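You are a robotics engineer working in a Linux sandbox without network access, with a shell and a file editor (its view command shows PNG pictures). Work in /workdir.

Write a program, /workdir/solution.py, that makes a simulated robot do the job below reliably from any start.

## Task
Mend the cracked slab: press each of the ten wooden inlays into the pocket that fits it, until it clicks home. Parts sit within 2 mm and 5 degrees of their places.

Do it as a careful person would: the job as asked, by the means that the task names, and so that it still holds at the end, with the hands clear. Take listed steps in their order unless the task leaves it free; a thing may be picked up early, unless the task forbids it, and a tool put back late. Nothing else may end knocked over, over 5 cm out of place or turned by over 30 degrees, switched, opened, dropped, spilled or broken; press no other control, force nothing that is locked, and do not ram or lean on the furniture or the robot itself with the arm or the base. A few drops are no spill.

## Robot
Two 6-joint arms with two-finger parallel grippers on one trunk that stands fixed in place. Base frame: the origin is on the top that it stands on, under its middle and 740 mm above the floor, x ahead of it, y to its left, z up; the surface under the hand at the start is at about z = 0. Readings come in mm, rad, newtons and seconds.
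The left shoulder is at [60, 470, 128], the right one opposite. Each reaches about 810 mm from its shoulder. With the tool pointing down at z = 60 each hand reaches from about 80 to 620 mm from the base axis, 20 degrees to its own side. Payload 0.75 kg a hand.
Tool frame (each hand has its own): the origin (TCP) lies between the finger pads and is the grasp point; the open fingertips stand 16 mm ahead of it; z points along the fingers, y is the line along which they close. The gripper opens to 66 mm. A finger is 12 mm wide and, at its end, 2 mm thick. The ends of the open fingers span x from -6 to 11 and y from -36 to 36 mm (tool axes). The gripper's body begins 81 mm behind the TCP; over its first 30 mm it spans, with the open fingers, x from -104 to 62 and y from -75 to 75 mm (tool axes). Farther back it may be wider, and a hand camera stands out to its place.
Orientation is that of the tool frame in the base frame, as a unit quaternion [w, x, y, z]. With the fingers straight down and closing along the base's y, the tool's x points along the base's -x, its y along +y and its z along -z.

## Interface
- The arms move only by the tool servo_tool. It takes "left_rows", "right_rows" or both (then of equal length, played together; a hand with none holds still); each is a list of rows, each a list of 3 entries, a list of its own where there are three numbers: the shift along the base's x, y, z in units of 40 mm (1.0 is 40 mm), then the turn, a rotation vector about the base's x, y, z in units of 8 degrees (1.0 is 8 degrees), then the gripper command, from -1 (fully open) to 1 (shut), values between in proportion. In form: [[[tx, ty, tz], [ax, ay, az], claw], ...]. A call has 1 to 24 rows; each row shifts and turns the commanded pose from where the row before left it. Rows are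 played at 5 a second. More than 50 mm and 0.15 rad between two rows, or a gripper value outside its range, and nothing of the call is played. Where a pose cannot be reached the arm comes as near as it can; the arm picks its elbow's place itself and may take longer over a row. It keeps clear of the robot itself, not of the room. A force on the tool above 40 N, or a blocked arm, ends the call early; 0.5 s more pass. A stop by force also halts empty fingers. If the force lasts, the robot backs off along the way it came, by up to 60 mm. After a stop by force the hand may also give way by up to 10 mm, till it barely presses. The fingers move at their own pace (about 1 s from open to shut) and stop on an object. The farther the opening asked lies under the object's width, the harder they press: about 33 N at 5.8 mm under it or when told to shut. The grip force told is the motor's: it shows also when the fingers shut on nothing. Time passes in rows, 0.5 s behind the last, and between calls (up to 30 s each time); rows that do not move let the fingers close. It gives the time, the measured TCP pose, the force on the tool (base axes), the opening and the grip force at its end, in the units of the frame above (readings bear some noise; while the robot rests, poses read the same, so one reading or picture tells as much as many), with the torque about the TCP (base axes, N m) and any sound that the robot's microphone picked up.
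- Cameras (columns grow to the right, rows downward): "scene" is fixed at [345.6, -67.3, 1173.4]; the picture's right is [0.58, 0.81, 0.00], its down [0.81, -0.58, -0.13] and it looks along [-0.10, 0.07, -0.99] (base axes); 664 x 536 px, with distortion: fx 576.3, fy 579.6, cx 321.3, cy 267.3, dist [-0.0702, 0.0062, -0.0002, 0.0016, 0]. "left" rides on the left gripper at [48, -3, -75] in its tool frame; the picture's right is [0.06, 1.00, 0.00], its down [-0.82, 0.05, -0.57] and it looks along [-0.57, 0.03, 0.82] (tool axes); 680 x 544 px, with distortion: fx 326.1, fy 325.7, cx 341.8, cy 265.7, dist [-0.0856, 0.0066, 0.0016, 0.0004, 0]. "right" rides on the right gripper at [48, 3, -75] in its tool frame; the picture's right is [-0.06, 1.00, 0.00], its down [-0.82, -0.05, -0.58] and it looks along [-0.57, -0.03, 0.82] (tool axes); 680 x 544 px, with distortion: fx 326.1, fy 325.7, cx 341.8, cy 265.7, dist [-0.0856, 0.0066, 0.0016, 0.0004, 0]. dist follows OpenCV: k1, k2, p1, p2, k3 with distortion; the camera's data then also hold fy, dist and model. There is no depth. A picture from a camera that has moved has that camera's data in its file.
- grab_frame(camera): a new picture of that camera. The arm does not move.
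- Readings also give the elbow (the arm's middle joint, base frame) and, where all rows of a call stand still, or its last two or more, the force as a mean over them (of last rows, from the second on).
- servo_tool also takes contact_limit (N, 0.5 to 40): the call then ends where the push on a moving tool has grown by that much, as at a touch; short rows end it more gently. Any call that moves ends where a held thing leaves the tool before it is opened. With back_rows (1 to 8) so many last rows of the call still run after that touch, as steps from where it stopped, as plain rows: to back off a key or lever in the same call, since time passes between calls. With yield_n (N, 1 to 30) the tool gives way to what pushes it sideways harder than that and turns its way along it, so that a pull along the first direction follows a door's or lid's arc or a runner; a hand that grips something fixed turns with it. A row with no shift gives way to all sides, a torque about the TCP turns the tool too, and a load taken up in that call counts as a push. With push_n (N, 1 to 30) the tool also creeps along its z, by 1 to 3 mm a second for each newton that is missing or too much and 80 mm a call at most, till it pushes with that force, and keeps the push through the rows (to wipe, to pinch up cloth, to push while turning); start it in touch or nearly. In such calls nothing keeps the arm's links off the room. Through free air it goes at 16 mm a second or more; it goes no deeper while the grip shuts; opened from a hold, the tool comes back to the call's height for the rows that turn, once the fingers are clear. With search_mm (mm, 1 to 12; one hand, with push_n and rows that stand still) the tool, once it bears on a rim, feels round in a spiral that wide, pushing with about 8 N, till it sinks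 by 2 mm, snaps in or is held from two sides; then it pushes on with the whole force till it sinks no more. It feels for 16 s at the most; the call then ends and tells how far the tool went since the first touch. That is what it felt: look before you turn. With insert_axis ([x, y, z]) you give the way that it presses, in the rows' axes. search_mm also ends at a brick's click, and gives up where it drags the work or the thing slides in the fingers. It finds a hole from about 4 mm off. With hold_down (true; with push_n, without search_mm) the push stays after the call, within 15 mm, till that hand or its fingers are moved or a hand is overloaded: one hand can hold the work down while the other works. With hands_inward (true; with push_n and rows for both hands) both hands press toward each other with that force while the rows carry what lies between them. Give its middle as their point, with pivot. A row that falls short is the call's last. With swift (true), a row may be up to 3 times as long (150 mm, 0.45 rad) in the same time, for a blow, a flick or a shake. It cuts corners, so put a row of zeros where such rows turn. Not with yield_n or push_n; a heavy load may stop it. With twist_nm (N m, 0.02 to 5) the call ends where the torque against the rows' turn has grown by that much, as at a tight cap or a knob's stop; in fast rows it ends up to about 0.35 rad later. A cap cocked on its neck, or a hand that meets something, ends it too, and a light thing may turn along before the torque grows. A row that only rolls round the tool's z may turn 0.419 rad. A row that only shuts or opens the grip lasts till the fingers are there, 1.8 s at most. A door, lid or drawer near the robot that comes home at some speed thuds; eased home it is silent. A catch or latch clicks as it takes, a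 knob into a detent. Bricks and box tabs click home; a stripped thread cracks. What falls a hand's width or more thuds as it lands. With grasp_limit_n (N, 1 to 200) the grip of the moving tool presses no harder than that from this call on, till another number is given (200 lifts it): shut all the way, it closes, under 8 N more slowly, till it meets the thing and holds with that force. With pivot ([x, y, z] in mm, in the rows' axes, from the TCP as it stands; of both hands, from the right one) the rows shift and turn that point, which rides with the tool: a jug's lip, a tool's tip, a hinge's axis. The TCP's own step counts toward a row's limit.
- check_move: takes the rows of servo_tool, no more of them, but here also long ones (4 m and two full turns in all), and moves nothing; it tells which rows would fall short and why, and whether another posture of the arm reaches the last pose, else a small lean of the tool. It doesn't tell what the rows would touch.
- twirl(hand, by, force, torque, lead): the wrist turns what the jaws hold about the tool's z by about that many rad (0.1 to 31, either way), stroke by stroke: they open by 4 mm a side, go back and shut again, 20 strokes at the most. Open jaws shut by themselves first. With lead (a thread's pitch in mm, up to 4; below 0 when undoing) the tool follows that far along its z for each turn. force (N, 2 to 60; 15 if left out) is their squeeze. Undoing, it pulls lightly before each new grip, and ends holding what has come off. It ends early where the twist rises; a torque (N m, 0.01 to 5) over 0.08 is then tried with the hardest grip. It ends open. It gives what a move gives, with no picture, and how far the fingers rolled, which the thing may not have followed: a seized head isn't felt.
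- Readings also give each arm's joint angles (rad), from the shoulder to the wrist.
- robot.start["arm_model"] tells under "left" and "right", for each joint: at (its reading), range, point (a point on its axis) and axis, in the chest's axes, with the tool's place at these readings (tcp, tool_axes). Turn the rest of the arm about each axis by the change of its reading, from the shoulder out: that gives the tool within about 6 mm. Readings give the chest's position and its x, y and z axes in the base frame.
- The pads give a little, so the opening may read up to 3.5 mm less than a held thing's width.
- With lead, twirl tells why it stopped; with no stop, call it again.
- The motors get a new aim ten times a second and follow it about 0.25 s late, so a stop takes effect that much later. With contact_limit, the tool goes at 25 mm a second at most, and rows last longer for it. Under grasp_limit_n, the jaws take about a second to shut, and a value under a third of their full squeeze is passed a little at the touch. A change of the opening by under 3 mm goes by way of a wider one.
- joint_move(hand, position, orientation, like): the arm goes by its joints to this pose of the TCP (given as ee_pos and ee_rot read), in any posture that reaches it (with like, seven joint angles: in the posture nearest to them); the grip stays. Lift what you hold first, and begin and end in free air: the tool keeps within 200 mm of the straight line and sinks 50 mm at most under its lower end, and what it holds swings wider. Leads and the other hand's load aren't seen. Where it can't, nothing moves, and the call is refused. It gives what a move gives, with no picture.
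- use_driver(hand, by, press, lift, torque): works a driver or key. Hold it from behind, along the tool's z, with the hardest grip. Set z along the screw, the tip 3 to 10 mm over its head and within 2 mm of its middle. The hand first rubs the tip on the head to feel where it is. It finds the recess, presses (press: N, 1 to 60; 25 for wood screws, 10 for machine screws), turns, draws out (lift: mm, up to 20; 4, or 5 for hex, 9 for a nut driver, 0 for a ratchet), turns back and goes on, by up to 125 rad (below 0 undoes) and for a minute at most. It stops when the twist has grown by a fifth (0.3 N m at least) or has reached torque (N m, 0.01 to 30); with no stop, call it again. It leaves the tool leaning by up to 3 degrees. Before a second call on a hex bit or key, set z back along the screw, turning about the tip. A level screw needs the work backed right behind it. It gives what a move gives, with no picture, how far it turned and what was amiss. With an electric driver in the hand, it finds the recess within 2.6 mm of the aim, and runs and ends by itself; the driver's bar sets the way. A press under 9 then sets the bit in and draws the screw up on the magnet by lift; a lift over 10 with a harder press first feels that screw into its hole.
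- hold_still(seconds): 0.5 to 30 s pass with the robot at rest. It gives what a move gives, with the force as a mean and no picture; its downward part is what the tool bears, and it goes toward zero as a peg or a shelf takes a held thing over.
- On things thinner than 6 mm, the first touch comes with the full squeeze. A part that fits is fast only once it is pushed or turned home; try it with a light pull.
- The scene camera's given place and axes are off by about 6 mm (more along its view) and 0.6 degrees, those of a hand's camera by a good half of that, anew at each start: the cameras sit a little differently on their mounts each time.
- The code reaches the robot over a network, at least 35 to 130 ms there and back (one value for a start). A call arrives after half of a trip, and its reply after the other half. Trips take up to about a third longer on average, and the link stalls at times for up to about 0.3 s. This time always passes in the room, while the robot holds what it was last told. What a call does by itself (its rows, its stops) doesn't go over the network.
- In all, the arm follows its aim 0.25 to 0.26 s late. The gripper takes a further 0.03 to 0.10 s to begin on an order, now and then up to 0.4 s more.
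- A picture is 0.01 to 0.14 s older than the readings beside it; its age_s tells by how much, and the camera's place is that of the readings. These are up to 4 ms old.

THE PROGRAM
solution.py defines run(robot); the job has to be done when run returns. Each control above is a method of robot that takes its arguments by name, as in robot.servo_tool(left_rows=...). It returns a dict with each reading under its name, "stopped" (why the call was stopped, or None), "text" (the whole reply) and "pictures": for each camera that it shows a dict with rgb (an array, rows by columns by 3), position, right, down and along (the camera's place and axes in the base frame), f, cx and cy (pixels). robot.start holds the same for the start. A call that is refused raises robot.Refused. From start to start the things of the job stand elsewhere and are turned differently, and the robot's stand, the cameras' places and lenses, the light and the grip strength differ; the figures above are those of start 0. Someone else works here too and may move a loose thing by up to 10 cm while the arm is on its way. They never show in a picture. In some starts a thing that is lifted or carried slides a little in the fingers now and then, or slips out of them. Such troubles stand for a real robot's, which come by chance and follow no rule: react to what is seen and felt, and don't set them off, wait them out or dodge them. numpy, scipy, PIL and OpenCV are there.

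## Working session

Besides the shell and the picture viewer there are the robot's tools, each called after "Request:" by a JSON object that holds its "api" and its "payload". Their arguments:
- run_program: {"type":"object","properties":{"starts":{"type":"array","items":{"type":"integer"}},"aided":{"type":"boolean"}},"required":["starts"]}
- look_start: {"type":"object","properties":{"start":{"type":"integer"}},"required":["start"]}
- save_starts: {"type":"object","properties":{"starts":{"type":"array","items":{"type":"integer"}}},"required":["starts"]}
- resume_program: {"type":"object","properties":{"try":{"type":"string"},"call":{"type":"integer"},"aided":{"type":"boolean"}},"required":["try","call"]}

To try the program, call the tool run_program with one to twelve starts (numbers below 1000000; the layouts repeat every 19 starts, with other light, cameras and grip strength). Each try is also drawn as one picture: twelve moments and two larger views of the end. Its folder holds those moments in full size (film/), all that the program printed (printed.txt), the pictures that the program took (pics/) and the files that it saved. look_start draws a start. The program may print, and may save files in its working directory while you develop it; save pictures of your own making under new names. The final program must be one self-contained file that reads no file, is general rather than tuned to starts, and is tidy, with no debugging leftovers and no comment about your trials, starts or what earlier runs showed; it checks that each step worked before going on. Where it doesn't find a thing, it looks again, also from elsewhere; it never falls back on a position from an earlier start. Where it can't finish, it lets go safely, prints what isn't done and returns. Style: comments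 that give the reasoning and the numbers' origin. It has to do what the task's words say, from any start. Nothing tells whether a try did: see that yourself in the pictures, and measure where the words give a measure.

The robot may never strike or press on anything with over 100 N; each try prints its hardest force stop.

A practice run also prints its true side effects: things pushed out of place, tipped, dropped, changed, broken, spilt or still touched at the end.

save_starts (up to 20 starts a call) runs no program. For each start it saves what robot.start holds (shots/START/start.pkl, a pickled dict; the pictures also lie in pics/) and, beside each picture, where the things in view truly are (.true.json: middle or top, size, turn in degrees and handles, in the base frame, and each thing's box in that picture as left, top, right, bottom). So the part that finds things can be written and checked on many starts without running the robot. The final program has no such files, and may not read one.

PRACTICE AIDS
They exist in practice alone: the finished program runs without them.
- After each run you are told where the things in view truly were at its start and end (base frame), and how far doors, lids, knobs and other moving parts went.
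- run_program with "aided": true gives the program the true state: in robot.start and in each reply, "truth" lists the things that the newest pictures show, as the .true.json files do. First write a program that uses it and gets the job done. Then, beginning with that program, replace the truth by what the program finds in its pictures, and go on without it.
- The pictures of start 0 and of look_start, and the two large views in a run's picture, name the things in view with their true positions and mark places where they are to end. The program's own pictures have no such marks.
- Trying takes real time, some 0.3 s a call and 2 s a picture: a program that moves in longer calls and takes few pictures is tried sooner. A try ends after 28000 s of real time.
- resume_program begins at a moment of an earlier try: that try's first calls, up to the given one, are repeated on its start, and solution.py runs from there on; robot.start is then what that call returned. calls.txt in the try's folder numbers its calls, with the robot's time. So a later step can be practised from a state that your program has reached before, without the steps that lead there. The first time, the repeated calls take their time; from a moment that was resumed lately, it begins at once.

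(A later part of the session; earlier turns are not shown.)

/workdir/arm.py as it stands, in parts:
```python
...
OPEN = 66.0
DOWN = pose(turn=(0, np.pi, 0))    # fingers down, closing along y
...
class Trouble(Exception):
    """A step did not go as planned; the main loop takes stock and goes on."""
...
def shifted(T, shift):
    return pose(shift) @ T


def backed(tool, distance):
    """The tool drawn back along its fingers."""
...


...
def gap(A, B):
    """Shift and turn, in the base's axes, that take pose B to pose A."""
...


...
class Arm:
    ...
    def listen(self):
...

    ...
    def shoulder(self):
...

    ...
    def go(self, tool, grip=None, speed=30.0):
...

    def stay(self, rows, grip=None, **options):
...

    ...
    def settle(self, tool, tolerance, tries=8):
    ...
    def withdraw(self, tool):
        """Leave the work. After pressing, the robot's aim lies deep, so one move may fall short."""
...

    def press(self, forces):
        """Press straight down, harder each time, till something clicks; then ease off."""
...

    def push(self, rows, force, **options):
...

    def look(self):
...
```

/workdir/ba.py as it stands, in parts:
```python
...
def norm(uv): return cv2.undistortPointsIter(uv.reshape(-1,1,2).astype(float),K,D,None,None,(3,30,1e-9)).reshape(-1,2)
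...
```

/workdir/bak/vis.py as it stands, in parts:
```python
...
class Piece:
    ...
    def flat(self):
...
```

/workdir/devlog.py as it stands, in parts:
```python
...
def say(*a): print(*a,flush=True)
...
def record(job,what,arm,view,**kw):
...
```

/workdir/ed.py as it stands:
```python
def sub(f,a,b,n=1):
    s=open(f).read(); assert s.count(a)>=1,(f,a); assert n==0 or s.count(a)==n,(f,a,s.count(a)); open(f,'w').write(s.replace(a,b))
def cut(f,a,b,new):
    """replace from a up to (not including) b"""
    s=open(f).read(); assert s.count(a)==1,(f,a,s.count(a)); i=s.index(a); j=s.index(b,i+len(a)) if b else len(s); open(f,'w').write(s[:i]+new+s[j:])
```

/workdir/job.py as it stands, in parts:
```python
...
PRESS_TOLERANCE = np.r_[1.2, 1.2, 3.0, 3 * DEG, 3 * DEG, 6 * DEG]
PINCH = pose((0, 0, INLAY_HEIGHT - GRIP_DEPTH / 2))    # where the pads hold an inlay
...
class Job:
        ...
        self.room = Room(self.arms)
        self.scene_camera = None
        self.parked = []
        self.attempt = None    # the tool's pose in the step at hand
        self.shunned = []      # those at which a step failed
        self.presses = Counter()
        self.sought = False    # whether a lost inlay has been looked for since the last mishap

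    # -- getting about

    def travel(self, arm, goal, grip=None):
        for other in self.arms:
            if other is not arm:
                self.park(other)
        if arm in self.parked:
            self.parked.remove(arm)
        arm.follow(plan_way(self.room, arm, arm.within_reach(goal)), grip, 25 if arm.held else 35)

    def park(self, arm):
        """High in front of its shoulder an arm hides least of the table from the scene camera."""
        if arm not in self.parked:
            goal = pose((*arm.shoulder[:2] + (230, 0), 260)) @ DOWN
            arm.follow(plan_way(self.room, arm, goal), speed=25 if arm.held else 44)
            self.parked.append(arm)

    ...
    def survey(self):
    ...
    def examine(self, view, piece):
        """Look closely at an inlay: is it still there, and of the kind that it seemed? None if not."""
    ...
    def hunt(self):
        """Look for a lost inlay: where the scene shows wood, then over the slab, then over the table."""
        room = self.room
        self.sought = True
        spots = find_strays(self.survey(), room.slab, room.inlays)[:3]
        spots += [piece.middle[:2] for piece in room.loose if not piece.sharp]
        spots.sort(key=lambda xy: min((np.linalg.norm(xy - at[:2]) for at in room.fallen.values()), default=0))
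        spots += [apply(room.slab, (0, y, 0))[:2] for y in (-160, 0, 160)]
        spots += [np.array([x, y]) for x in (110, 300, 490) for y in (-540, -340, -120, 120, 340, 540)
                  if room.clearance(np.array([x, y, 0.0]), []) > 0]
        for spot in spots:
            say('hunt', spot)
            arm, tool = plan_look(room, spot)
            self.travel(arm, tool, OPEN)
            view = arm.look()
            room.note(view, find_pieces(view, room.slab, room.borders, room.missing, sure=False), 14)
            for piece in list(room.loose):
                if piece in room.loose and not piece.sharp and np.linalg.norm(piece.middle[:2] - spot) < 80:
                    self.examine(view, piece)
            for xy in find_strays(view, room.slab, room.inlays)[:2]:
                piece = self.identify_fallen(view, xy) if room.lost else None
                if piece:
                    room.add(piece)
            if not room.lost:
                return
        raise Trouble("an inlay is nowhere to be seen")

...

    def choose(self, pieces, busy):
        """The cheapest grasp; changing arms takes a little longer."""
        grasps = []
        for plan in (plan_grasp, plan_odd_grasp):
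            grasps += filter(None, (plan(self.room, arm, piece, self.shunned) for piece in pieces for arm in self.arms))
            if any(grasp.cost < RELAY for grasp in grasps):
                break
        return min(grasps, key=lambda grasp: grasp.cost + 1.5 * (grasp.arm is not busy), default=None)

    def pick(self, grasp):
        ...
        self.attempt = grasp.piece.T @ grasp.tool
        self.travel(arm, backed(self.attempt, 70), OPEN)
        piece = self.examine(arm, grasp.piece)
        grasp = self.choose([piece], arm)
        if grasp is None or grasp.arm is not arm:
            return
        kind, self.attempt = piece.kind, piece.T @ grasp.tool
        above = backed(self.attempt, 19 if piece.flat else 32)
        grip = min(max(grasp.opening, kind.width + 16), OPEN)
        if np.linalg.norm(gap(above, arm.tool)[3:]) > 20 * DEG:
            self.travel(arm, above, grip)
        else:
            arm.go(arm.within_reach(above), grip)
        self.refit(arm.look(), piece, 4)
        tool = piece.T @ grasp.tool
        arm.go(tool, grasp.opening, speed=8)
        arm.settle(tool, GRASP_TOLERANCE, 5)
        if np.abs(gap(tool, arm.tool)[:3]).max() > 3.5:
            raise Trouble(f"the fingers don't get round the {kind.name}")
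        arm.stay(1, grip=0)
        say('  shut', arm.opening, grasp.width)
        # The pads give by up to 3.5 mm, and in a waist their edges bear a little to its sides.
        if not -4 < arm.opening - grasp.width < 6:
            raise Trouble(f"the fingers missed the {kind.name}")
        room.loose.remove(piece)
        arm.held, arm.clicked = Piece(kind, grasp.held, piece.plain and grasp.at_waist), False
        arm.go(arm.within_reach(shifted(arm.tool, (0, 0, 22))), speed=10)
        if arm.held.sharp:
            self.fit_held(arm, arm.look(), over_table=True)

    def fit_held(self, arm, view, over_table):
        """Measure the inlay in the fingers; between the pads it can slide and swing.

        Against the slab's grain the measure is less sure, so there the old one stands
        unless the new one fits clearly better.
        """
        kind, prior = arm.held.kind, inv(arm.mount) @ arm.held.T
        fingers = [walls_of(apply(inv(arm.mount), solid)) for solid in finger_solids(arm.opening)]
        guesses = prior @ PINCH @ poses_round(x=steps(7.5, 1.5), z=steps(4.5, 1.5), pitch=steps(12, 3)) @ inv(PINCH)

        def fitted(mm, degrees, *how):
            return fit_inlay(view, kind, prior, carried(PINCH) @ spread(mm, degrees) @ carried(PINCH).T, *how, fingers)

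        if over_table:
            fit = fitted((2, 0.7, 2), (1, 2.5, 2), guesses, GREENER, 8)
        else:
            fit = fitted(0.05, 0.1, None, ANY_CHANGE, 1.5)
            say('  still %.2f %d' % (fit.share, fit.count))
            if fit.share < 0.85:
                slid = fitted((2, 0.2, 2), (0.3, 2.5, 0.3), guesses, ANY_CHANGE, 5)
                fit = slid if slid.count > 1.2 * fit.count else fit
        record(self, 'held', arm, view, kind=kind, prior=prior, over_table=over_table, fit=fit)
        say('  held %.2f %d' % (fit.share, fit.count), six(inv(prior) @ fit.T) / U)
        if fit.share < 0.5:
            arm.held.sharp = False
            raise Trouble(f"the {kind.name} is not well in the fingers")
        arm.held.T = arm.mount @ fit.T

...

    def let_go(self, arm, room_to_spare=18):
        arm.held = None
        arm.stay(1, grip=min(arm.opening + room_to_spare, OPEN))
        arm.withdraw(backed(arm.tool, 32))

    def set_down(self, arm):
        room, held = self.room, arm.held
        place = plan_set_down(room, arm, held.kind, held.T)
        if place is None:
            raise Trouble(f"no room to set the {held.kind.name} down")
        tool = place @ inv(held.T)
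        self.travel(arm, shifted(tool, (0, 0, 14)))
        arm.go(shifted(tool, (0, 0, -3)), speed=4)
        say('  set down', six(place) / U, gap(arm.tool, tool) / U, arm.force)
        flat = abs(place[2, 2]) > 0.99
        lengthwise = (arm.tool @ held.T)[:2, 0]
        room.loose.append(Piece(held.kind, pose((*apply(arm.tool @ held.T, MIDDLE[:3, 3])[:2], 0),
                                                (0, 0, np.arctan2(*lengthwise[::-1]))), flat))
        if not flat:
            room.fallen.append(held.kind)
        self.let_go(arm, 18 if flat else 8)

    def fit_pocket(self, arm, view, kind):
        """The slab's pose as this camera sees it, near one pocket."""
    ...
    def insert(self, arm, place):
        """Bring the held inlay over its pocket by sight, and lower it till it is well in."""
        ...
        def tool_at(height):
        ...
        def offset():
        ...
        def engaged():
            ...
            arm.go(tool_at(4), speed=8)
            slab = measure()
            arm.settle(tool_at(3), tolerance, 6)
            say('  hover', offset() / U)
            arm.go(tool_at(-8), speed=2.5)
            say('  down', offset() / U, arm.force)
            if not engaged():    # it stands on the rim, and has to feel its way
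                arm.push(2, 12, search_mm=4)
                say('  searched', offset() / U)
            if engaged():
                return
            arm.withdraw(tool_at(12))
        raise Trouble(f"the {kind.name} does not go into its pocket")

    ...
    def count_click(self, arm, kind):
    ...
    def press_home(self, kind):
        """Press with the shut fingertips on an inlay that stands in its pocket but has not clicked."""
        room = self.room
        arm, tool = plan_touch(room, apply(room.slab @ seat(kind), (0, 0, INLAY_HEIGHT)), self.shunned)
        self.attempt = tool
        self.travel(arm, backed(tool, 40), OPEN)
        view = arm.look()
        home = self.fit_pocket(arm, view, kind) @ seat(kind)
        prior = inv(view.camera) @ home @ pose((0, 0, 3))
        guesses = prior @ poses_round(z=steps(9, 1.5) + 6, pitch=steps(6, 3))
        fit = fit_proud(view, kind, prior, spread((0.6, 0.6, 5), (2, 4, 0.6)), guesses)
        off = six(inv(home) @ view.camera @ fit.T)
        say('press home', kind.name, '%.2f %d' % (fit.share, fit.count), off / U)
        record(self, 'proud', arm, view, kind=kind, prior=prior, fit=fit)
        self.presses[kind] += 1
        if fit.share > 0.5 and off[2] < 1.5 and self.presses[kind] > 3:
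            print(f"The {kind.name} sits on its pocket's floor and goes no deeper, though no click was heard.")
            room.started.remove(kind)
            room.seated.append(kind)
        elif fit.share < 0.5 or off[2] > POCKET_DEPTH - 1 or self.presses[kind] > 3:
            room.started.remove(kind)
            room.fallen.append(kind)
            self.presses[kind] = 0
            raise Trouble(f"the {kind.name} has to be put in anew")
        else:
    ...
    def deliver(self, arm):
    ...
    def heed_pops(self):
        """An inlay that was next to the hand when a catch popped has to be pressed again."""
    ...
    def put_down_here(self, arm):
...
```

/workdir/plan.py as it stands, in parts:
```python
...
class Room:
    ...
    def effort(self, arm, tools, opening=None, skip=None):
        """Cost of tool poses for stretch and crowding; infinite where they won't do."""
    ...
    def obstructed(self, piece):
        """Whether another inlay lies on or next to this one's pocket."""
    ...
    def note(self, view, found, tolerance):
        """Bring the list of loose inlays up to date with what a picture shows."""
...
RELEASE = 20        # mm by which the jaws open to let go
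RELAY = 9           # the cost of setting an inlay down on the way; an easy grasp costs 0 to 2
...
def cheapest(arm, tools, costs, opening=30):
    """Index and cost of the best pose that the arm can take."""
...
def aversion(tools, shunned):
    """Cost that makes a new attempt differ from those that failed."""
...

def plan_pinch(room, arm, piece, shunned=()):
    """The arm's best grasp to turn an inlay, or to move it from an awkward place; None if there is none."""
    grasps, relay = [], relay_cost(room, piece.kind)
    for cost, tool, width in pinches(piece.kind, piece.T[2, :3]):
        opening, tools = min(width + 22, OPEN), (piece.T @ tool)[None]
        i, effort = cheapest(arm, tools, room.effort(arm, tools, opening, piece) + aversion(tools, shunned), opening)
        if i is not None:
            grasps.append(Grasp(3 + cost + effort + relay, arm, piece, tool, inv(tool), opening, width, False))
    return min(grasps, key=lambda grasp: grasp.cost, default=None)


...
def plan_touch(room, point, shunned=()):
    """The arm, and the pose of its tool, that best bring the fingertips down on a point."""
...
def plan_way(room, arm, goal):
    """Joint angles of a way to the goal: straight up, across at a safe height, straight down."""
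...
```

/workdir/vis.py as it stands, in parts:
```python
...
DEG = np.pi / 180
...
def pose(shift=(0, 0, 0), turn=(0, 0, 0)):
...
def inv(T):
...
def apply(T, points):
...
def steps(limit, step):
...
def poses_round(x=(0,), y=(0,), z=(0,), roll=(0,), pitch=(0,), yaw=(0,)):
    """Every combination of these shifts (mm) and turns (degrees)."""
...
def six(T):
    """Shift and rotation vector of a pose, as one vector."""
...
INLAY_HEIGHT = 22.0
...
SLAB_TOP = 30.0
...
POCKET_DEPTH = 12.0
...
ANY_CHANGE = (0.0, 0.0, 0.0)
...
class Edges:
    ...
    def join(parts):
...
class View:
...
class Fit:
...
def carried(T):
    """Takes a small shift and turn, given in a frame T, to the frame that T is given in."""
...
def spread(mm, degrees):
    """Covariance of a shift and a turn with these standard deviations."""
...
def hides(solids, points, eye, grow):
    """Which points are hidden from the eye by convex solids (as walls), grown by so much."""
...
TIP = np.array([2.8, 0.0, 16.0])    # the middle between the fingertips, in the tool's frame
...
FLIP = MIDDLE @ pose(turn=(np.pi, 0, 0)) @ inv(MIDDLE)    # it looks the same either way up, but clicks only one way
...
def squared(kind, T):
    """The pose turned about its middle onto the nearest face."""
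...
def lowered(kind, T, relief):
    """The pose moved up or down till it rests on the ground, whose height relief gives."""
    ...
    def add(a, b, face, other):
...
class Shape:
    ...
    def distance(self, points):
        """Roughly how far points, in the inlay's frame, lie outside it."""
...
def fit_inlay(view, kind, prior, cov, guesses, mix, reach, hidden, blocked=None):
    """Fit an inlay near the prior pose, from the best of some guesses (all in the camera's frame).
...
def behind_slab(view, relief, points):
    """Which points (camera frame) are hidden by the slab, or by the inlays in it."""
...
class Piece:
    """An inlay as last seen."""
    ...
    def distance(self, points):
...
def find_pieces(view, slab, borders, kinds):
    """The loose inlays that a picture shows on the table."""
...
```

```bash
cd /workdir && sed -n 480,860p vis.py
```

```text
    shifts = itertools.product(np.arange(-12, 12.1, 2), repeat=3)
    guesses = best_guesses(view, edges, [inv(nominal) @ pose(s) for s in shifts], 3, 3)
    at_camera = carried(pose(nominal[:3, 3]))
    cov = at_camera @ spread(3.5, 0.3) @ at_camera.T
    return max((fit_edges(view, lambda _: edges, T, inv(nominal), cov, 9) for T in guesses),
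               key=lambda fit: fit.count)


# ---------------------------------------------------------------------------
# Inlays: the frame lies in the middle of the underside, x along the length
# ---------------------------------------------------------------------------
MIDDLE = pose((0, 0, INLAY_HEIGHT / 2))
FLIP = MIDDLE @ pose(turn=(np.pi, 0, 0)) @ inv(MIDDLE)    # it looks the same either way up, but clicks only one way


def about_middle(T, moves):
    """An inlay's pose after moves that are given in the base's axes, about its middle."""
    middle = pose((T @ MIDDLE)[:3, 3])
    return middle @ moves @ inv(middle) @ T


def faces_of(kind, near):
    """The directions in an inlay's frame that can point up as it rests; a round one rolls to suit."""
    return [EZ, -EZ] + ([unit(near * (1, 1, 0) + 1e-6 * EX)] if kind.round else [EX, -EX, EY, -EY])


def turned_up(direction):
    """The least turn that makes a direction point up."""
    return pose(turn=Rotation.align_vectors([EZ], [direction])[0].as_rotvec())


def squared(kind, T):
    """The pose turned about its middle onto the nearest face."""
    up = max(faces_of(kind, T[2, :3]), key=lambda face: face @ T[2, :3])
    return about_middle(T, turned_up(T[:3, :3] @ up))


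def lowered(kind, T, relief):
    """The pose moved up or down till it rests on the ground, whose height relief gives."""
    points = apply(T, SHAPES[kind].edges.at)
    return pose((0, 0, (relief(points) - points[:, 2]).max())) @ T


def prism(kind, levels, step):
    """Corners and edges of a stack of outlines, and the normals of the two faces at each edge point."""
    rings = np.array([lifted(kind.outline(grow), z) for grow, z in levels])
    ahead = np.roll(rings, -1, 1)
    up = np.tile((0, 0, 1.0), (1, rings.shape[1], 1))
    faces = np.concatenate([-up, unit(np.cross(ahead - rings, np.roll(rings, -1, 0) - rings))[:-1], up])
    parts, sides = [], []

    def add(a, b, face, other):
        length = np.linalg.norm(b - a)
        parts.append(Edges.line(a, b, face + other, GREENER, step, min(step, 0.45 * length)))
        sides.append(np.tile([face, other], (len(parts[-1].at), 1, 1)))

    wall = len(levels) // 2
    for i in range(rings.shape[1]):
        for level in range(len(levels)):
            add(rings[level, i], ahead[level, i], faces[level, i], faces[level + 1, i])
        if kind.round or rings[0, i, 0] != 0:
            add(rings[wall - 1, i], rings[wall, i], faces[wall, i - 1], faces[wall, i])
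    return rings.reshape(-1, 3), Edges.join(parts), np.concatenate(sides)


class Shape:
    """An inlay as a prism with chamfered ends, and those of its edges that an eye sees."""

    def __init__(self, kind):
        self.kind = kind
        levels = [(-CHAMFER, 0), (0, CHAMFER), (0, INLAY_HEIGHT - CHAMFER), (-CHAMFER, INLAY_HEIGHT)]
        self.corners, self.edges, self.faces = prism(kind, levels, 1.2)
        self.is_shoulder = np.isclose(self.edges.at[:, 2], INLAY_HEIGHT - CHAMFER)
        self.solids = [self.corners] if kind.round else [self.corners[side * self.corners[:, 0] >= 0]
                                                         for side in (-1, 1)]
        self.walls = [walls_of(solid) for solid in self.solids]

    def seen_from(self, eye, mix=GREENER, creases=True):
        sight = eye - self.edges.at
        facing = np.einsum("nfk,nk->nf", self.faces, sight) > 0
        border = facing[:, 0] != facing[:, 1]
        # Where a side shows below the top, the chamfer between them is one broad step.
        crease = facing.all(1) & self.is_shoulder & creases
        edges = Edges(self.edges.at + crease[:, None] * 0.3 * (np.array([0, 0, 1]) - self.faces[:, 0]),
                      self.edges.along, self.edges.across,
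                      np.where(border[:, None], mix, ANY_CHANGE), np.where(border, 0.35, 1.2))
        # One wing may hide the other.
        return edges.pick((border | crease) & (self.kind.round | ~hides(self.walls, edges.at, eye, -0.35)))

    def cover(self, view, T, margin=0):
        return view.cover([apply(T, solid) for solid in self.solids], margin)

    def distance(self, points):
        """Roughly how far points, in the inlay's frame, lie outside it."""
        kind = self.kind
        x, y = np.abs(points[..., 0]), np.abs(points[..., 1])
        beside = (np.hypot(x, y) - kind.width / 2 if kind.round else
                  np.maximum(x - kind.length / 2, y - kind.waist / 2 - x * (kind.width - kind.waist) / kind.length))
        return np.maximum(beside, np.abs(points[..., 2] - INLAY_HEIGHT / 2) - INLAY_HEIGHT / 2)


SHAPES = {kind: Shape(kind) for kind in KINDS}


def fit_inlay(view, kind, prior, cov, guesses, mix, reach, hidden, blocked=None):
    """Fit an inlay near the prior pose, from the best of some guesses (all in the camera's frame).

    The function 'hidden' tells which points lie behind other things.
    """
    def edges_at(T):
        seen_as = FLIP if inv(T)[2, 3] < INLAY_HEIGHT / 2 else np.eye(4)
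        edges = SHAPES[kind].seen_from(inv(T @ seen_as)[:3, 3], mix).moved(seen_as)
        return edges.pick(~hidden(apply(T, edges.at)))

    if kind.round:    # its turn about its own axis does not show
        cov = np.linalg.inv(np.linalg.inv(cov) + np.diag([0, 0, 0, 0, 0, 1e8]))
    starts = [prior]
    if guesses is not None:
        starts = best_guesses(view, edges_at(prior).pick(slice(None, None, 2)), guesses, 2.5, 3, blocked)
    return max((fit_edges(view, edges_at, T, prior, cov, reach, blocked) for T in starts), key=lambda fit: fit.count)


def behind_slab(view, relief, points):
    """Which points (camera frame) are hidden by the slab, or by the inlays in it."""
    eye, points = view.camera[:3, 3], apply(view.camera, points)
    hidden = np.zeros(len(points), bool)
    for z in (SLAB_TOP, SLAB_TOP + PROUD):
        share = np.clip((z - points[:, 2:]) / np.maximum(eye[2] - points[:, 2:], 1), 0, 1)
        hidden |= (points[:, 2] < z - 1.5) & (relief(points + share * (eye - points)) >= z)
    return hidden


def fit_loose(view, kind, T, reach, tilt, relief):
    """Fit an inlay within so many mm sideways, and degrees of tilt, of a pose in the base frame."""
    prior = inv(view.camera) @ T
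    to_own = carried(inv(T) @ pose((T @ MIDDLE)[:3, 3]))
    cov = to_own @ spread((6, 6, 3), (tilt, tilt, 6)) @ to_own.T
    guesses = inv(view.camera) @ about_middle(T, poses_round(steps(reach, 2), steps(reach, 2), yaw=(-4, 0, 4)))
    # With the table all round it, only steps towards green count as its outline.
    mix, pixels = (ANY_CHANGE, 5) if relief(apply(T, SHAPES[kind].edges.at)).max() > 0 else (GREENER, 8)
    return fit_inlay(view, kind, prior, cov, guesses, mix, pixels, lambda points: behind_slab(view, relief, points))


def find_fallen(view, kind, xy, half, relief, explained):
    """Find an inlay in any attitude, on any ground, within so many mm of a place.

    relief gives the height of the ground under points, and the mask 'explained' covers
    the edges of known things. Each guess is lowered till it rests on the ground; the
    best ones are varied and tried again.
    """
    _, edges, faces = prism(kind, [(-0.4, 0.4), (-0.4, INLAY_HEIGHT - 0.4)], 6.0)
    keep = np.arange(len(faces)) % (3 if kind.round else 1) == 0
    edges, faces = edges.pick(keep).moved(inv(MIDDLE)), faces[keep]
    edges.mix = 0 * edges.mix
    is_corner = (faces[:, 0] * faces[:, 1]).sum(1) < 0.5

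    def weigh(poses):
        eyes = -np.einsum("nji,nj->ni", poses[:, :3, :3], poses[:, :3, 3])
        facing = np.einsum("pfk,npk->npf", faces, eyes[:, None] - edges.at) > 0
        return (facing[..., 0] != facing[..., 1]) + 0.5 * (facing.all(2) & is_corner)

    def best(poses, blur, keep):
        for part in np.array_split(poses, len(poses) // 3000 + 1):
            points = placed(part, edges.at)
            part[:, 2, 3] += (relief(points) - points[..., 2]).max(1)
        return view.camera @ best_guesses(view, edges, inv(view.camera) @ poses, blur, keep, explained, weigh)

    ticks, yaws = steps(half, 3), np.arange(0, 180, 600 / max(kind.length, 40))
    attitudes = [((0, 0, 0), (0,) if kind.round else yaws), ((np.pi / 2, 0, 0), yaws)]
    attitudes += [] if kind.round else [((0, np.pi / 2, 0), np.arange(0, 180, 20))]
    poses = np.concatenate([best(poses_round(xy[0] + ticks, xy[1] + ticks, yaw=yaws) @ pose(turn=turn), 3.5, 40)
                            for turn, yaws in attitudes])
    random = np.random.default_rng(0)
    for mm, degrees, blur, keep in ((3, 16, 3.5, 80), (2, 8, 2.5, 40), (1, 4, 2, 8)):
        varied = np.repeat(poses, 9000 // len(poses), 0)
        turns = random.normal(0, degrees * DEG, (len(varied), 3)) * random.integers(0, 2, (len(varied), 3))
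        varied[:, :3, :3] = varied[:, :3, :3] @ Rotation.from_rotvec(turns).as_matrix()
        varied[:, :2, 3] += random.normal(0, mm, (len(varied), 2))
        poses = best(np.concatenate([poses, varied]), blur, keep)

    def best_fit(poses, tilt):
        return max((fit_loose(view, kind, T, 2, tilt, relief) for T in poses), key=lambda fit: fit.count)

    # One picture tells a tilt poorly, so the inlay rests on a face unless a tilt fits clearly better.
    free = best_fit(poses @ inv(MIDDLE), 8)
    square = best_fit([lowered(kind, squared(kind, T), relief) for T in (view.camera @ free.T, *poses @ inv(MIDDLE))], 1)
    return square if square.count > 0.9 * free.count else free


# ---------------------------------------------------------------------------
# Finding the slab and the loose inlays
# ---------------------------------------------------------------------------
WOOD = 0.14


def seat(kind):
    """An inlay's pose in the slab's frame once it is home."""
    return pose((*kind.pocket, -POCKET_DEPTH))


def level(T, z):
    """The pose laid flat at this height."""
    return pose((*T[:2, 3], z), (0, 0, np.arctan2(T[1, 0] - T[0, 1], T[0, 0] + T[1, 1])))


def beyond_slab(xy):
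    """Roughly how far points (in the slab's frame) lie outside its outline."""
    x, y = xy[..., 0], xy[..., 1]
    low, high = (np.interp(y, np.linspace(-220, 220, len(knots)), knots) for _, knots in BAND_BORDERS)
    return np.maximum(np.maximum(low - x, x - high) - BAND_WIDTH, np.abs(y) - SLAB_HALF_LENGTH)


@lru_cache(maxsize=1)
def height_map(filled):
    """Heights above the table, at every mm from -250 to 250 in the slab's frame."""
    grid = lifted(np.indices((501, 501)).reshape(2, -1).T - 250, INLAY_HEIGHT / 2)
    heights = np.where(beyond_slab(grid) < 0, SLAB_TOP, 0)
    for kind in KINDS:
        inside = SHAPES[kind].distance(grid - (*kind.pocket, 0)) < 1
        heights[inside] += INLAY_HEIGHT * (kind in filled) - POCKET_DEPTH
    return heights.reshape(501, 501)


def edges_on_slab(eye, seated):
    """The slab's own lines and those of the inlays in it, as far as an eye sees them."""
    edges = slab_edges(eye, seated)
    for kind in seated:
        edges = edges.pick(~hides(SHAPES[kind].walls, edges.at - seat(kind)[:3, 3], eye - seat(kind)[:3, 3], 1.5))
    for kind in seated:    # they stand proud, and have some play
        proud = SHAPES[kind].seen_from(eye - seat(kind)[:3, 3], ANY_CHANGE, creases=False).moved(seat(kind))
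        proud.blur = proud.blur * 2.5
        edges = Edges.join([edges, proud.pick(proud.at[:, 2] > 1).pick(slice(None, None, 2))])
    return edges


def fit_slab(view, slab, seated, cov, guesses=None, reach=9):
    """Fit the slab near a pose in the base frame; cov is that of the camera's own pose."""
    prior = inv(view.camera) @ slab
    edges = edges_on_slab(inv(prior)[:3, 3], seated)
    starts = [prior]
    if guesses is not None:
        starts = best_guesses(view, edges.pick(slice(None, None, 4)), guesses, 3, 4)
    cov = carried(inv(prior)) @ cov @ carried(inv(prior)).T
    return max((fit_edges(view, lambda _: edges, T, prior, cov, reach) for T in starts),
               key=lambda fit: fit.count)


def locate_slab(view, seated):
    """Find the slab anywhere on the table, as an oblong of wood with no wood round it."""
    step, half, middle = 5.0, 750, np.array([350.0, 0])
    table, wood = view.colours
    evidence = view.plan(np.float32(wood > WOOD) - table, middle, SLAB_TOP, half, step)
    ticks = np.arange(-280, 281, step)
    grid = lifted(np.dstack(np.meshgrid(ticks, ticks, indexing="ij")).reshape(-1, 2), 0)
    matches = []
    for yaw in np.arange(0, 180, 3) * DEG:
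        outside = beyond_slab(apply(pose(turn=(0, 0, -yaw)), grid)).reshape(len(ticks), -1)
        template = np.float32(outside < 0) - 2 * np.float32((outside > 10) & (outside < 40))
        _, score, _, corner = cv2.minMaxLoc(cv2.matchTemplate(evidence, template, cv2.TM_CCORR))
        matches.append((score, yaw, *(middle - half - ticks[0] + step * np.array(corner[::-1]))))
    _, yaw, x, y = max(matches)
    fits = []
    for slab in (pose((x, y, SLAB_TOP), (0, 0, yaw + half_turn)) for half_turn in (0, np.pi)):
        guesses = [inv(view.camera) @ slab @ pose((dx, dy, 0), (0, 0, turn * DEG))
                   for dx, dy in itertools.product(range(-12, 13, 3), repeat=2) for turn in (-3, -1.5, 0, 1.5, 3)]
        fits.append(fit_slab(view, slab, seated, spread(12, (0.5, 0.5, 3)), guesses, 6))
    return max(fits, key=lambda fit: fit.count)


@dataclass(eq=False)
class Piece:
    """An inlay as last seen."""
    kind: Kind
    T: np.ndarray
    sharp: bool = True    # seen whole and from near, so that its kind is sure

    @property
    def middle(self):
        return (self.T @ MIDDLE)[:3, 3]

    @property
    def square(self):
        """Resting on a face."""
        return squared(self.kind, self.T)[2, :3] @ self.T[2, :3] > np.cos(4 * DEG)

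    @property
    def plain(self):
        """Flat on the table and, as far as is known, right way up."""
        return self.T[2, 2] > np.cos(4 * DEG) and self.T[2, 3] < 9

    def distance(self, points):
        return SHAPES[self.kind].distance(apply(inv(self.T), points))


def match_outline(view, evidence, middle, kinds):
    """The inlay and pose whose outline best covers the wood in a plan of the picture.

    The evidence is 1 on wood, -1 off it and 0 where the view is blocked.
    """
    eye, half, size = view.camera[:3, 3], len(evidence) // 2, 60

    def trial(kind, yaw):
        T = pose((*middle[:2], 0), (0, 0, yaw))
        template = np.zeros((2 * size + 1,) * 2, np.uint8)
        for solid in SHAPES[kind].solids:
            sight = apply(T, solid) - eye
            flat = eye + sight * (middle[2] - eye[2]) / sight[:, 2:] - middle + size
            hull = cv2.convexHull(np.rint(flat[:, 1::-1] * 16).astype(np.int32))
            cv2.fillConvexPoly(template, hull, 255, cv2.LINE_AA, 4)
        template = np.clip(template / np.float32(127.5) - 1, 0, 1)    # the fill spills half a pixel
        _, score, _, (column, row) = cv2.minMaxLoc(cv2.matchTemplate(evidence, template, cv2.TM_CCORR))
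        shown = (np.abs(evidence[row:, column:][:2 * size + 1, :2 * size + 1]) > 0)
        whole = (template * shown).sum() / template.sum()
        # A slight cost for size prefers the smallest inlay that explains a half-hidden blob.
        return (score - 0.03 * template.sum(), kind, yaw, whole,
                pose((row + size - half, column + size - half, 0)) @ T)

    def best(trials):
        return max(trials, key=lambda t: t[0])

    coarse = [best(trial(kind, yaw) for yaw in np.arange(0, 1 if kind.round else 180, 12) * DEG) for kind in kinds]
    score, kind, _, whole, T = best(trial(kind, yaw + turn * DEG)
                                    for _, kind, yaw, _, _ in sorted(coarse, key=lambda t: -t[0])[:3]
                                    for turn in (-6, -3, 0, 3, 6))
    return kind, T, score / np.maximum(evidence, 0).sum(), whole


def find_pieces(view, slab, borders, kinds):
    """The loose inlays that a picture shows on the table."""
    table, wood = view.colours
    ground = view.ground(INLAY_HEIGHT / 2)
    hidden = (view.blocked > 0) | (ground < borders[0] + 30).any(2) | (ground > borders[1] - 30).any(2)
    for z in (0, SLAB_TOP / 2, SLAB_TOP):
        hidden |= beyond_slab((view.ground(z) - slab[:2, 3]) @ slab[:2, :2]) < 5
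    count, labels = cv2.connectedComponents(np.uint8((wood > WOOD) & ~hidden))
    pieces = []
    for label in np.flatnonzero(np.bincount(labels.ravel()) > 15)[1:]:
        blob = labels == label
        middle = np.r_[ground[blob].mean(0), INLAY_HEIGHT / 2]
        near = cv2.dilate(np.uint8(blob), np.ones((5, 5))) > 0
        ring = (cv2.dilate(np.uint8(blob), np.ones((13, 13))) > 0) & ~near
        if table[ring].mean() < 0.25 or np.ptp(ground[blob], axis=0).max() > 150:
            continue    # not on the table, or too large
        # Half-way between the table's colour and the inlay's lies its true border.
        share = np.clip((wood / np.percentile(wood[blob], 60) - 0.45) * 4, -1, 1)
        evidence = view.plan(np.where(hidden, 0, np.where(near, share, -1)), middle, middle[2], 85)
        if cv2.erode(np.uint8(evidence > 0), np.ones((5, 5))).sum() < 25:
            continue    # a speck, or a sliver of the slab
        kind, T, likeness, whole = match_outline(view, evidence, middle, kinds)
        near_by = np.linalg.norm(middle - view.camera[:3, 3]) < 330
        pieces.append(Piece(kind, T, near_by and whole > 0.9 and likeness > 0.75))
    return pieces


def find_strays(view, slab, known):
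    """Middles of the patches of wood, on the slab or against it, that no known inlay explains.

    With the slab's dark heartwood as white balance, twice the red less the blue is
    1.6 or more on all four woods of the inlays, and stays under 1.3 on the slab.
    """
    beyond = [beyond_slab((view.ground(z) - slab[:2, 3]) @ slab[:2, :2]) for z in (0, SLAB_TOP / 2, SLAB_TOP)]
    pixel = (view.camera[2, 3] - SLAB_TOP) / view.focal[0]    # mm
    free = view.blocked == 0
    for piece in known:
        free &= SHAPES[piece.kind].cover(view, inv(view.camera) @ piece.T, int(2.5 / pixel) + 1) == 0
    heart = free & (beyond[2] < -2 * BAND_WIDTH - 3)    # within the bark and the sapwood
    odd = free & (view.colours[1] > WOOD) & (np.min(beyond, 0) > 4) & (np.min(beyond, 0) < 45)
    if heart.any():
        smooth = cv2.GaussianBlur(view.rgb, (0, 0), 1 / pixel) + 4
        odd |= heart & ((smooth / np.median(smooth[heart], 0)) @ (2, 0, -1) > 1.4)
    odd = cv2.morphologyEx(np.uint8(odd), cv2.MORPH_OPEN, np.ones((int(3 / pixel) + 1,) * 2))
    view.odd = odd  # dev
    count, labels = cv2.connectedComponents(cv2.dilate(odd, np.ones((int(20 / pixel),) * 2)))
    blobs = sorted(((labels == label) & (odd > 0) for label in range(1, count)), key=lambda blob: -blob.sum())
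    on_slab, on_table = view.ground(SLAB_TOP + INLAY_HEIGHT / 2), view.ground(INLAY_HEIGHT / 2)
    return [(on_slab if heart[blob].any() else on_table)[blob].mean(0) for blob in blobs if blob.sum() * pixel ** 2 > 30]
```

```bash
cd /workdir && grep -n "def fit_inlay" -A32 bak/vis.py | head -70; cat tp.py; cat ts.py; cat show.py
```

```text
554:def fit_inlay(view, kind, prior, cov, guesses=None, mix=GREENER, reach=8, fingers=None):
555-    """Fit an inlay near the prior pose (camera frame), from the best of some guesses.
556-
557-    A held inlay shows in front of the fingers too, so these are then given as solids.
558-    """
559-    def edges_at(T):
560-        edges = SHAPES[kind].seen_from(inv(T)[:3, 3], mix)
561-        return edges if fingers is None else edges.pick(~hides(fingers, apply(T, edges.at), np.zeros(3), 1.2))
562-
563-    blocked = None if fingers is None else np.zeros_like(view.blocked)
564-    starts = [prior]
565-    if guesses is not None:
566-        starts = best_guesses(view, edges_at(prior).pick(slice(None, None, 2)), guesses, 2.5, 3, blocked)
567-    return max((fit_edges(view, edges_at, T, prior, cov, reach, blocked) for T in starts), key=lambda fit: fit.count)
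568-
569-
570-def fit_proud(view, kind, prior, cov, guesses):
571-    """Fit an inlay that stands in its pocket, by the edges that lie above the slab in any case."""
572-    def edges_at(T):
573-        edges = SHAPES[kind].seen_from(inv(T)[:3, 3], ANY_CHANGE)
574-        return edges.pick(edges.at[:, 2] > POCKET_DEPTH + 1)
575-
576-    starts = best_guesses(view, edges_at(prior), guesses, 2, 3)
577-    return max((fit_edges(view, edges_at, T, prior, cov, 4) for T in starts), key=lambda fit: fit.count)
578-
579-
580-def find_fallen(view, kind, xy, half, relief, explained):
581-    """Find an inlay in any attitude, on any ground, within so many mm of a place.
582-
583-    relief gives the height of the ground under points, and the mask 'explained' covers
584-    the edges of known things. Each guess is lowered till it rests on the ground; the
585-    best ones are varied and tried again.
586-    """
"""planner alone, with the true places"""
from lay import *
from plan import *
import time,sys
np.set_printoptions(precision=0,suppress=True,linewidth=200)
class R: pass
KN={k.name:k for k in KINDS}
for s in map(int,sys.argv[1:]) if sys.argv[1:] else range(19):
  r=R(); r.start=pickle.load(open(f'shots/{s}/start.pkl','rb')); arms=[Arm(r,h) for h in('left','right')]
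  room=Room(arms); T=truth(s); sl=T.pop('slab')['centre']; room.slab=pose((*sl[:2],30)); room.borders=np.array([[-100,sl[1]-650],[sl[0]+377,sl[1]+650]])
  room.loose=[Piece(KN[n],pose((*t['centre'][:2],0),(0,0,(t['yaw']-90)*DEG))) for n,t in T.items()]
  out=[]; t0=time.time(); worst=99
  def mv(a,goal):
      global worst
      try: k=plan_way(room,a,goal)
      except Trouble: out.append('NOWAY'); k=np.array([a.joints_for(goal)])
      tools=np.array([a.chain.forward(q)[0] for q in k]); worst=min(worst,room.fixed_clearance(placed(tools,BODY)).min())
      a.q=k[-1]; a.read=tools[-1]
  while room.loose and len(out)<25:
    G=[g for g in (plan_grasp(room,a,p) for p in room.loose for a in arms) if g]
    if not any(g.cost<9 for g in G): G+=[g for g in (plan_odd_grasp(room,a,p) for p in room.loose for a in arms) if g]
    if not G: out.append('STUCK %s'%[(p.kind.name,p.middle) for p in room.loose]); break
    g=min(G,key=lambda g:g.cost); a=g.arm; k=g.piece.kind; tool=g.piece.T@g.tool
    mv(a,a.within_reach(backed(tool,70))); mv(a,tool); room.loose.remove(g.piece); a.held=Piece(k,g.held)
    lean=np.degrees(np.arcsin(g.held[0,2])); pl,c=plan_seating(room,a,k,g.held); odd=np.degrees(np.linalg.norm(turn_of(inv(g.tool)@inv(g.held)@inv(g.held)@g.held))) 
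    txt='%s%s%s:%.0f'%(a.side[0].upper(),k.name[0],k.name[-2:],g.cost)+('/l%.0f'%lean if abs(lean)>1 else '')+('/o%.0f'%g.opening if g.opening>k.waist+21 and not k.round else '')
    txt+=("" if g.at_waist else "ODD")+("/roll%.0f"%np.degrees(np.arcsin(g.tool[2,1])) if abs(g.tool[2,1])>.05 else "")
    if g.at_waist and c<relay_cost(room,k) and abs(lean)<21 and apply(inv(g.held),finger_points(0)[:8])[:,2].min()>11.5: room.seated.append(k); mv(a,shifted(room.slab@pl@inv(g.held),(0,0,25)))
    else:
        pl=plan_set_down(room,a,k,g.held)
        if pl is None: out.append(txt+' NOSPOT'); break
        room.loose.append(Piece(k,pl)); txt+='>(%d,%d)'%tuple(pl[:2,3]); mv(a,pl@inv(g.held))
    a.held=None; out.append(txt)
  print(s,len(out),'%.0fs'%(time.time()-t0),'gap%.0f'%worst,' '.join(out))
"""scene + mount perception at saved starts"""
from lay import *
from plan import *
import sys
np.set_printoptions(precision=1,suppress=True,linewidth=200)
for s in map(int,sys.argv[1:]):
    d=pickle.load(open(f'shots/{s}/start.pkl','rb')); v=View(d['pictures']['scene'])
    fit=locate_slab(v,[]); slab=level(v.told@fit.T,SLAB_TOP); v.camera=slab@inv(fit.T)
    borders=np.percentile(v.ground(0)[v.colours[0]],(0.3,99.7),axis=0)
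    P=find_pieces(v,slab,borders,KINDS); T=truth(s); sl=T.pop('slab')
    vis={name(t) for t in json.load(open(f'/workdir/shots/{s}/pics/000_scene.true.json'))['things']}-{'slab'}
    to=pose((*sl['centre'][:2],30),(0,0,(sl['yaw']+90)*DEG))@inv(slab); txt=[]
    for p in P:
        m=apply(to,p.middle); n=min(T,key=lambda n:np.linalg.norm(m[:2]-T[n]['centre'][:2])); e=np.linalg.norm(m[:2]-T[n]['centre'][:2])
        if e>25: txt.append('FALSE %s %s'%(p.kind.name,m))
        else:
            vis.discard(n)
            if n!=p.kind.name or e>6: txt.append('%s as %s %.0f'%(n,p.kind.name,e))
    ms=[]
    for h in('left','right'):
        w=View(d['pictures'][h]); nom=inv(pose_from(d[h+'_ee_pos'],d[h+'_ee_rot']))@w.told; ms.append(find_mount(w,nom,66).share)
    print(s,s%19,'%.2f'%fit.share,np.round(sl['centre'][:2]),sl['yaw'],'mount %.2f %.2f'%tuple(ms),'bright',np.median(v.rgb[v.colours[0]],0),txt,'missed',vis or '')
"""show.py run n n n ... : the pictures of these calls (or the next picture after), side by side"""
import sys,cv2
from devlog import *
def mosaic(ims,cols=3,name='v/a.png',scale=1):
    ims=[cv2.resize(i,(int(680*scale),int(544*scale)),interpolation=cv2.INTER_AREA) for i in ims]
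    cols=min(cols,len(ims))
    while len(ims)%cols: ims.append(ims[0]*0)
    cv2.imwrite(name,np.vstack([np.hstack(ims[i:i+cols]) for i in range(0,len(ims),cols)]))
if __name__=='__main__':
    ims=[]
    for a in sys.argv[1:]:
        if not a.isdigit(): P={n:r['pictures'] for n,name,kw,r in read_log('runs/'+a) if name=='grab_frame'}; continue
        n=min(m for m in P if m>=int(a)); (c,p),=P[n].items(); im=np.ascontiguousarray(np.asarray(p['rgb'])[...,::-1]); cv2.putText(im,str(n),(5,20),0,.7,(255,255,255),2); ims.append(im)
    mosaic(ims,scale=0.8)
```

```bash
cd /workdir && cat > e1.py <<'EOF'
from ed import *
f='job.py'
sub(f,'''    # -- getting about

''','''    # -- getting about

    @property
    def busy(self):
        return next((arm for arm in self.arms if arm not in self.parked), None)

''')
sub(f,'''        """High in front of its shoulder an arm hides least of the table from the scene camera."""
        if arm not in self.parked:
            goal = pose((*arm.shoulder[:2] + (230, 0), 260)) @ DOWN
''','''        """High in front of its shoulder an arm hides least of the table; what it holds stays low."""
        if arm not in self.parked:
            goal = pose((*arm.shoulder[:2] + (230, 0), self.room.cruise + 40 if arm.held else 260)) @ DOWN
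''')
cut(f,'''        for spot in spots:
            say('hunt', spot)''','''            for piece in list(room.loose):''','''        for spot in spots:
            say('hunt', spot)
            arm, tool = plan_touch(room, (*spot, SLAB_TOP), IN_VIEW)
            if tool is None:
                continue
            self.travel(arm, tool, OPEN)
            view = arm.look()
            # A fallen inlay's outline may pass for that of another kind lying flat.
            room.note(view, [Piece(p.kind, p.T, False) for p in find_pieces(view, room.slab, room.borders, room.missing)], 14)
''')
cut(f,'''    def choose(self, pieces, busy):''','''        grip = min(max(grasp.opening''','''    def choose(self, pieces):
        """The cheapest grasp; changing arms takes a little longer."""
        grasps = []
        for plan in (plan_grasp, plan_pinch):
            grasps += filter(None, (plan(self.room, arm, piece, self.shunned) for piece in pieces for arm in self.arms))
            if any(grasp.cost < RELAY for grasp in grasps):
                break
        return min(grasps, key=lambda grasp: grasp.cost + 1.5 * (grasp.arm is not self.busy), default=None)

    def pick(self, grasp):
        arm, room = grasp.arm, self.room
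        self.attempt = grasp.piece.T @ grasp.tool
        self.travel(arm, backed(self.attempt, 70), OPEN)
        piece = self.examine(arm.look(), grasp.piece)
        if piece is None:
            raise Trouble("the inlay is not where it was")
        grasp = self.choose([piece])
        if grasp is None or grasp.arm is not arm:
            return
        kind, self.attempt = piece.kind, piece.T @ grasp.tool
        usual = piece.plain and grasp.at_waist
        above = backed(self.attempt, 19 if usual else 32)
''')
sub(f,"arm.opening - grasp.width < 6:","arm.opening - grasp.width < 9:")
sub(f,"Piece(kind, grasp.held, piece.plain and grasp.at_waist), False","Piece(kind, grasp.held, usual), False")
sub(f,'''z=steps(4.5, 1.5), pitch=steps(12, 3)) @ inv(PINCH)

        def fitted(mm, degrees, *how):
            return fit_inlay(view, kind, prior, carried(PINCH) @ spread(mm, degrees) @ carried(PINCH).T, *how, fingers)
''','''z=steps(4.5, 1.5), pitch=steps(24, 3)) @ inv(PINCH)

        def hidden(points):    # it shows in front of the fingers too, so their mask won't do
            return hides(fingers, points, np.zeros(3), 1.2) | behind_slab(view, self.room.relief, points)

        def fitted(mm, degrees, *how):
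            cov = carried(PINCH) @ spread(mm, degrees) @ carried(PINCH).T
            return fit_inlay(view, kind, prior, cov, *how, hidden, np.zeros_like(view.blocked))
''')
cut(f,'''    def let_go(self, arm, room_to_spare=18):''','''        arm.withdraw(backed(arm.tool, 32))''','''    def let_go(self, arm):
        arm.held = None
        arm.stay(1, grip=min(arm.opening + RELEASE, OPEN))
''')
cut(f,'''        arm.go(shifted(tool, (0, 0, -3)), speed=4)
        say('  set down\'''','''    def fit_pocket(''','''        arm.go(shifted(tool, (0, 0, 2)), speed=4)
        arm.push(4, 3)
        say('  set down', six(place) / U, gap(arm.tool, tool) / U, arm.force)
        room.add(Piece(held.kind, lowered(held.kind, squared(held.kind, arm.tool @ held.T), room.relief)))
        self.let_go(arm)

''')
sub(f,'''by sight, and lower it till it is well in."""''','''by sight, lower it and press it in."""''')
cut(f,'''            if not engaged():    # it stands on the rim''','''    def count_click(''','''            if not engaged():    # friction may hold it half-way in
                arm.push(3, 6)
            if not engaged():    # it stands on the rim, and has to feel its way
                arm.push(2, 12, search_mm=4)
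                say('  searched', offset() / U)
            if engaged():
                arm.press((12, 12, 20))
                if not arm.clicked:    # instead of sinking, it may have slid or swung in the fingers
                    self.fit_held(arm, arm.look(), over_table=False)
                    say('  no click', offset() / U)
                if arm.clicked or offset()[2] < -7 and np.linalg.norm(offset()[3:5]) < 5 * DEG:
                    return
                break
            arm.withdraw(tool_at(12))
        raise Trouble(f"the {kind.name} does not go into its pocket")

    def seat(self, arm, place):
        kind = arm.held.kind
        self.insert(arm, place)
        self.room.started.append(kind)
        self.count_click(arm, kind)
        self.let_go(arm)

''')
cut(f,'''    def press_home(self, kind):''','''    def deliver(self, arm):''','''    def press_home(self, kind):
        """Press with the shut fingertips on an inlay that stands in its pocket but has not clicked."""
        room = self.room
        arm, tool = plan_touch(room, apply(room.slab @ seat(kind), (0, 0, INLAY_HEIGHT)), TIP, self.shunned)
        if tool is None:
            raise Trouble(f"the {kind.name} is out of reach")
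        self.attempt = tool
        self.travel(arm, backed(tool, 40), OPEN)
        view = arm.look()
        home = self.fit_pocket(arm, view, kind) @ seat(kind)
        fit = fit_in_pocket(view, kind, home, room.relief)
        seen = view.camera @ fit.T
        off = six(inv(home) @ seen)
        say('press home', kind.name, '%.2f %d' % (fit.share, fit.count), off / U)
        record(self, 'proud', arm, view, kind=kind, home=home, fit=fit, filled=room.filled)
        well_in = off[2] < POCKET_DEPTH - 1 and np.linalg.norm(off[3:5]) < 10 * DEG
        if fit.share > 0.5 and well_in and self.presses[kind] < 3:
            # The middle first; then its ends in turn, beginning with the higher one.
            along = (0, -1, 1)[self.presses[kind]] * np.sign(off[4]) * (kind.length - kind.width) / 3
            self.presses[kind] += 1
            tool = shifted(tool, apply(seen, (along, 0, INLAY_HEIGHT)) - apply(tool, TIP))
            arm.clicked = False
            arm.go(shifted(tool, (0, 0, 8)), grip=2, speed=8)
            arm.settle(shifted(tool, (0, 0, 7)), PRESS_TOLERANCE, 4)
            arm.go(shifted(tool, (0, 0, -3)), speed=3)
            arm.press((12, 20, 30))
            self.count_click(arm, kind)
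            arm.withdraw(shifted(arm.tool, (0, 0, 25)))
            return
        # It has to be put in anew. One that goes down to the floor without a click is upside down.
        room.started.remove(kind)
        self.presses[kind] = 0
        if fit.share <= 0.5:
            room.fallen[kind], self.sought = home[:3, 3], False
        else:
            room.add(Piece(kind, home @ FLIP if off[2] < 2.5 and kind in room.upset else seen))

''')
sub(f,"held.sharp and tips > 9 and","held.sharp and 9 < tips < 19 and")
sub(f,'''        busy = next((arm for arm in self.arms if arm not in self.parked), None)
        grasp = (self.choose([piece for piece in room.loose if not piece.plain], busy)
                 or self.choose([piece for piece in room.loose if not room.obstructed(piece)], busy))
''','''        grasp = (self.choose([piece for piece in room.loose if not piece.plain])
                 or self.choose([piece for piece in room.loose if not room.obstructed(piece)]))
''')
cut(f,'''            arm.stay(1)
            if arm.held and arm.clicked:''','''        self.survey()

    def work''','''            arm.stay(3)
            if arm.held and arm.clicked:
                room.seated.append(arm.held.kind)
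            elif arm.held and arm.empty:
                room.fallen[arm.held.kind], self.sought = arm.tool[:3, 3], False
            elif arm.held:
                arm.withdraw(shifted(arm.tool, (0, 0, 20)))
                continue
            self.let_go(arm)
''')
cut(f,'''    def heed_pops(self):''','''    def put_down_here(''','''    def heed_pops(self):
        """The inlay that was nearest to the hand when a catch popped has to be pressed again."""
        room = self.room
        for arm in self.arms:
            while arm.popped_at:
                place = np.r_[arm.popped_at.pop()[:2], SLAB_TOP]
                nearest = min(room.inlays, key=lambda piece: piece.distance(place), default=None)
                if nearest and nearest.kind in room.seated and nearest.distance(place) < 20:
                    room.seated.remove(nearest.kind)
                    room.started.append(nearest.kind)

''')
f='plan.py'
sub(f,'''        self.fallen = {}       # kinds that have fallen and are not found yet, and where from
''','''        self.fallen = {}       # kinds that have fallen and are not found yet, and where from
        self.upset = set()     # kinds that may have turned over
''')
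sub(f,'''        self.fallen.pop(piece.kind, None)
        return piece
''','''        if self.fallen.pop(piece.kind, None) is not None or not piece.plain:
            self.upset.add(piece.kind)
        return piece
''')
cut(f,'''def plan_touch(room''','''def plan_way(''','''def plan_touch(room, point, tip, shunned=()):
    """The arm, and its tool's pose or None, that best bring a point of the tool's frame to a place."""
    turns = np.array([pose(point, (0, 0, yaw * DEG)) @ pose(turn=(0, lean * DEG, 0))
                      for yaw in range(0, 360, 30) for lean in (0, -12, 12, -24, 24)])
    tools = turns @ DOWN @ pose(-tip)
    costs = (np.arccos(turns[:, 2, 2].clip(-1, 1)) / (12 * DEG)) ** 2 + (1 - turns[:, 0, 0]) / 4 + aversion(tools, shunned)
    plans = [(*cheapest(arm, tools, costs + room.effort(arm, tools)), arm) for arm in room.arms]
    i, _, arm = min(plans, key=lambda plan: plan[1])
    return arm, (None if i is None else tools[i])


''')
f='job.py'
sub(f,'''U = np.r_[1, 1, 1, DEG''','''IN_VIEW = np.array([-50, 0, 85.0])    # in the middle of a hand's picture, 190 mm from its camera
U = np.r_[1, 1, 1, DEG''')
f='vis.py'
sub(f,'''def find_fallen(view''','''def fit_in_pocket(view, kind, home, relief):
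    """Fit an inlay that stands, perhaps cocked, at some height in its pocket."""
    prior = inv(view.camera) @ home @ pose((0, 0, 3))
    guesses = prior @ poses_round(z=steps(6, 1.5) + 3, roll=steps(24, 6), pitch=steps(24, 3) * 30 / max(kind.length, 30))
    return fit_inlay(view, kind, prior, spread((1, 1, 5), (6, 6, 0.6)), guesses, ANY_CHANGE, 4,
                     lambda points: behind_slab(view, relief, points))


def find_fallen(view''')
f='arm.py'
sub(f,'''    def listen(self):
        heard = " ".join(line for line in self.reply["text"].splitlines()''','''    def listen(self, reply):
        heard = " ".join(line for line in reply["text"].splitlines()''')
sub(f,"            self.listen()\n","            self.listen(self.reply)\n")
sub(f,'''        view = View(self.robot.grab_frame(camera=self.side)["pictures"][self.side])
''','''        reply = self.robot.grab_frame(camera=self.side)
        self.listen(reply)
        view = View(reply["pictures"][self.side])
''')
sub('tp.py','plan_odd_grasp','plan_pinch')
EOF
python e1.py && python -c "import job" && time python tp.py 4 9 11 14 7 12
```

```text
4 16 11s gap38 Lb64:0 Rb56:0 Rr22:0 Lr16:6/l-20 Lb72:9>(211,36) Rb72:0 Lb40:9>(187,36) Rb40:0 Lr30:9>(187,36) Rr30:0 Rb48:14/l12/o66ODD>(235,-450) Rb48:1/l7 Rb88:17/l-20/o43>(211,-12) Lb88:0 Lb80:31/l-35/o49>(502,206) Lb80:0/l7
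9 14 8s gap29 Rb56:0 Rr30:0 Rr22:0 Rr16:1/l14 Lb80:2/l7 Rb48:2/l14 Rb88:9>(162,-36) Lb88:0 Lb72:9>(162,12) Rb72:0 Lb40:19/l-38/o62ODD>(162,-133) Rb40:0 Lb64:35/l28/o50/roll12>(478,158) Lb64:0
11 16 12s gap44 Lb64:0 Rr22:0 Lb80:0/l7 Rr16:2/l14 Rb88:9>(211,-36) Lb88:0 Lb72:9>(162,36) Rb72:0 Lb40:9>(187,36) Rb40:0 Lr30:9>(211,36) Rr30:0 Rb48:13/o66ODD>(211,-206) Rb48:1/l7 Rb56:16/l-38/o66ODD>(527,-231) Rb56:0
14 14 9s gap30 Lb80:0 Rr22:0 Lb64:0/l7 Rb56:0/l7 Lb72:1/l7 Rr30:2/l-14 Rb88:9>(211,-36) Lb88:0 Rb48:9>(187,-36) Lb48:0 Lb40:10/l7>(162,36) Rb40:0 Rr16:10>(211,-36) Lr16:0/l7
7 13 7s gap41 Lb64:0 Rb56:0 Rr22:0 Lb80:1/l7 Rr16:2/l14 Rb72:4/l20 Rb48:7/l-20 Rb88:9>(187,-36) Lb88:0 Lr30:9>(211,36) Rr30:0 Lb40:9/l7>(211,12) Rb40:0
12 13 7s gap33 Lb64:0 Lb80:0 Lb72:0 Rr22:1/l7 Rb56:2/l7 Lb40:2/l14 Lr30:5/l20 Rb88:9>(138,-36) Lb88:0 Rb48:9>(138,-36) Lb48:0 Rr16:10/l-7>(162,-36) Lr16:0
real	0m56.630s
user	0m55.593s
sys	0m0.203s
```

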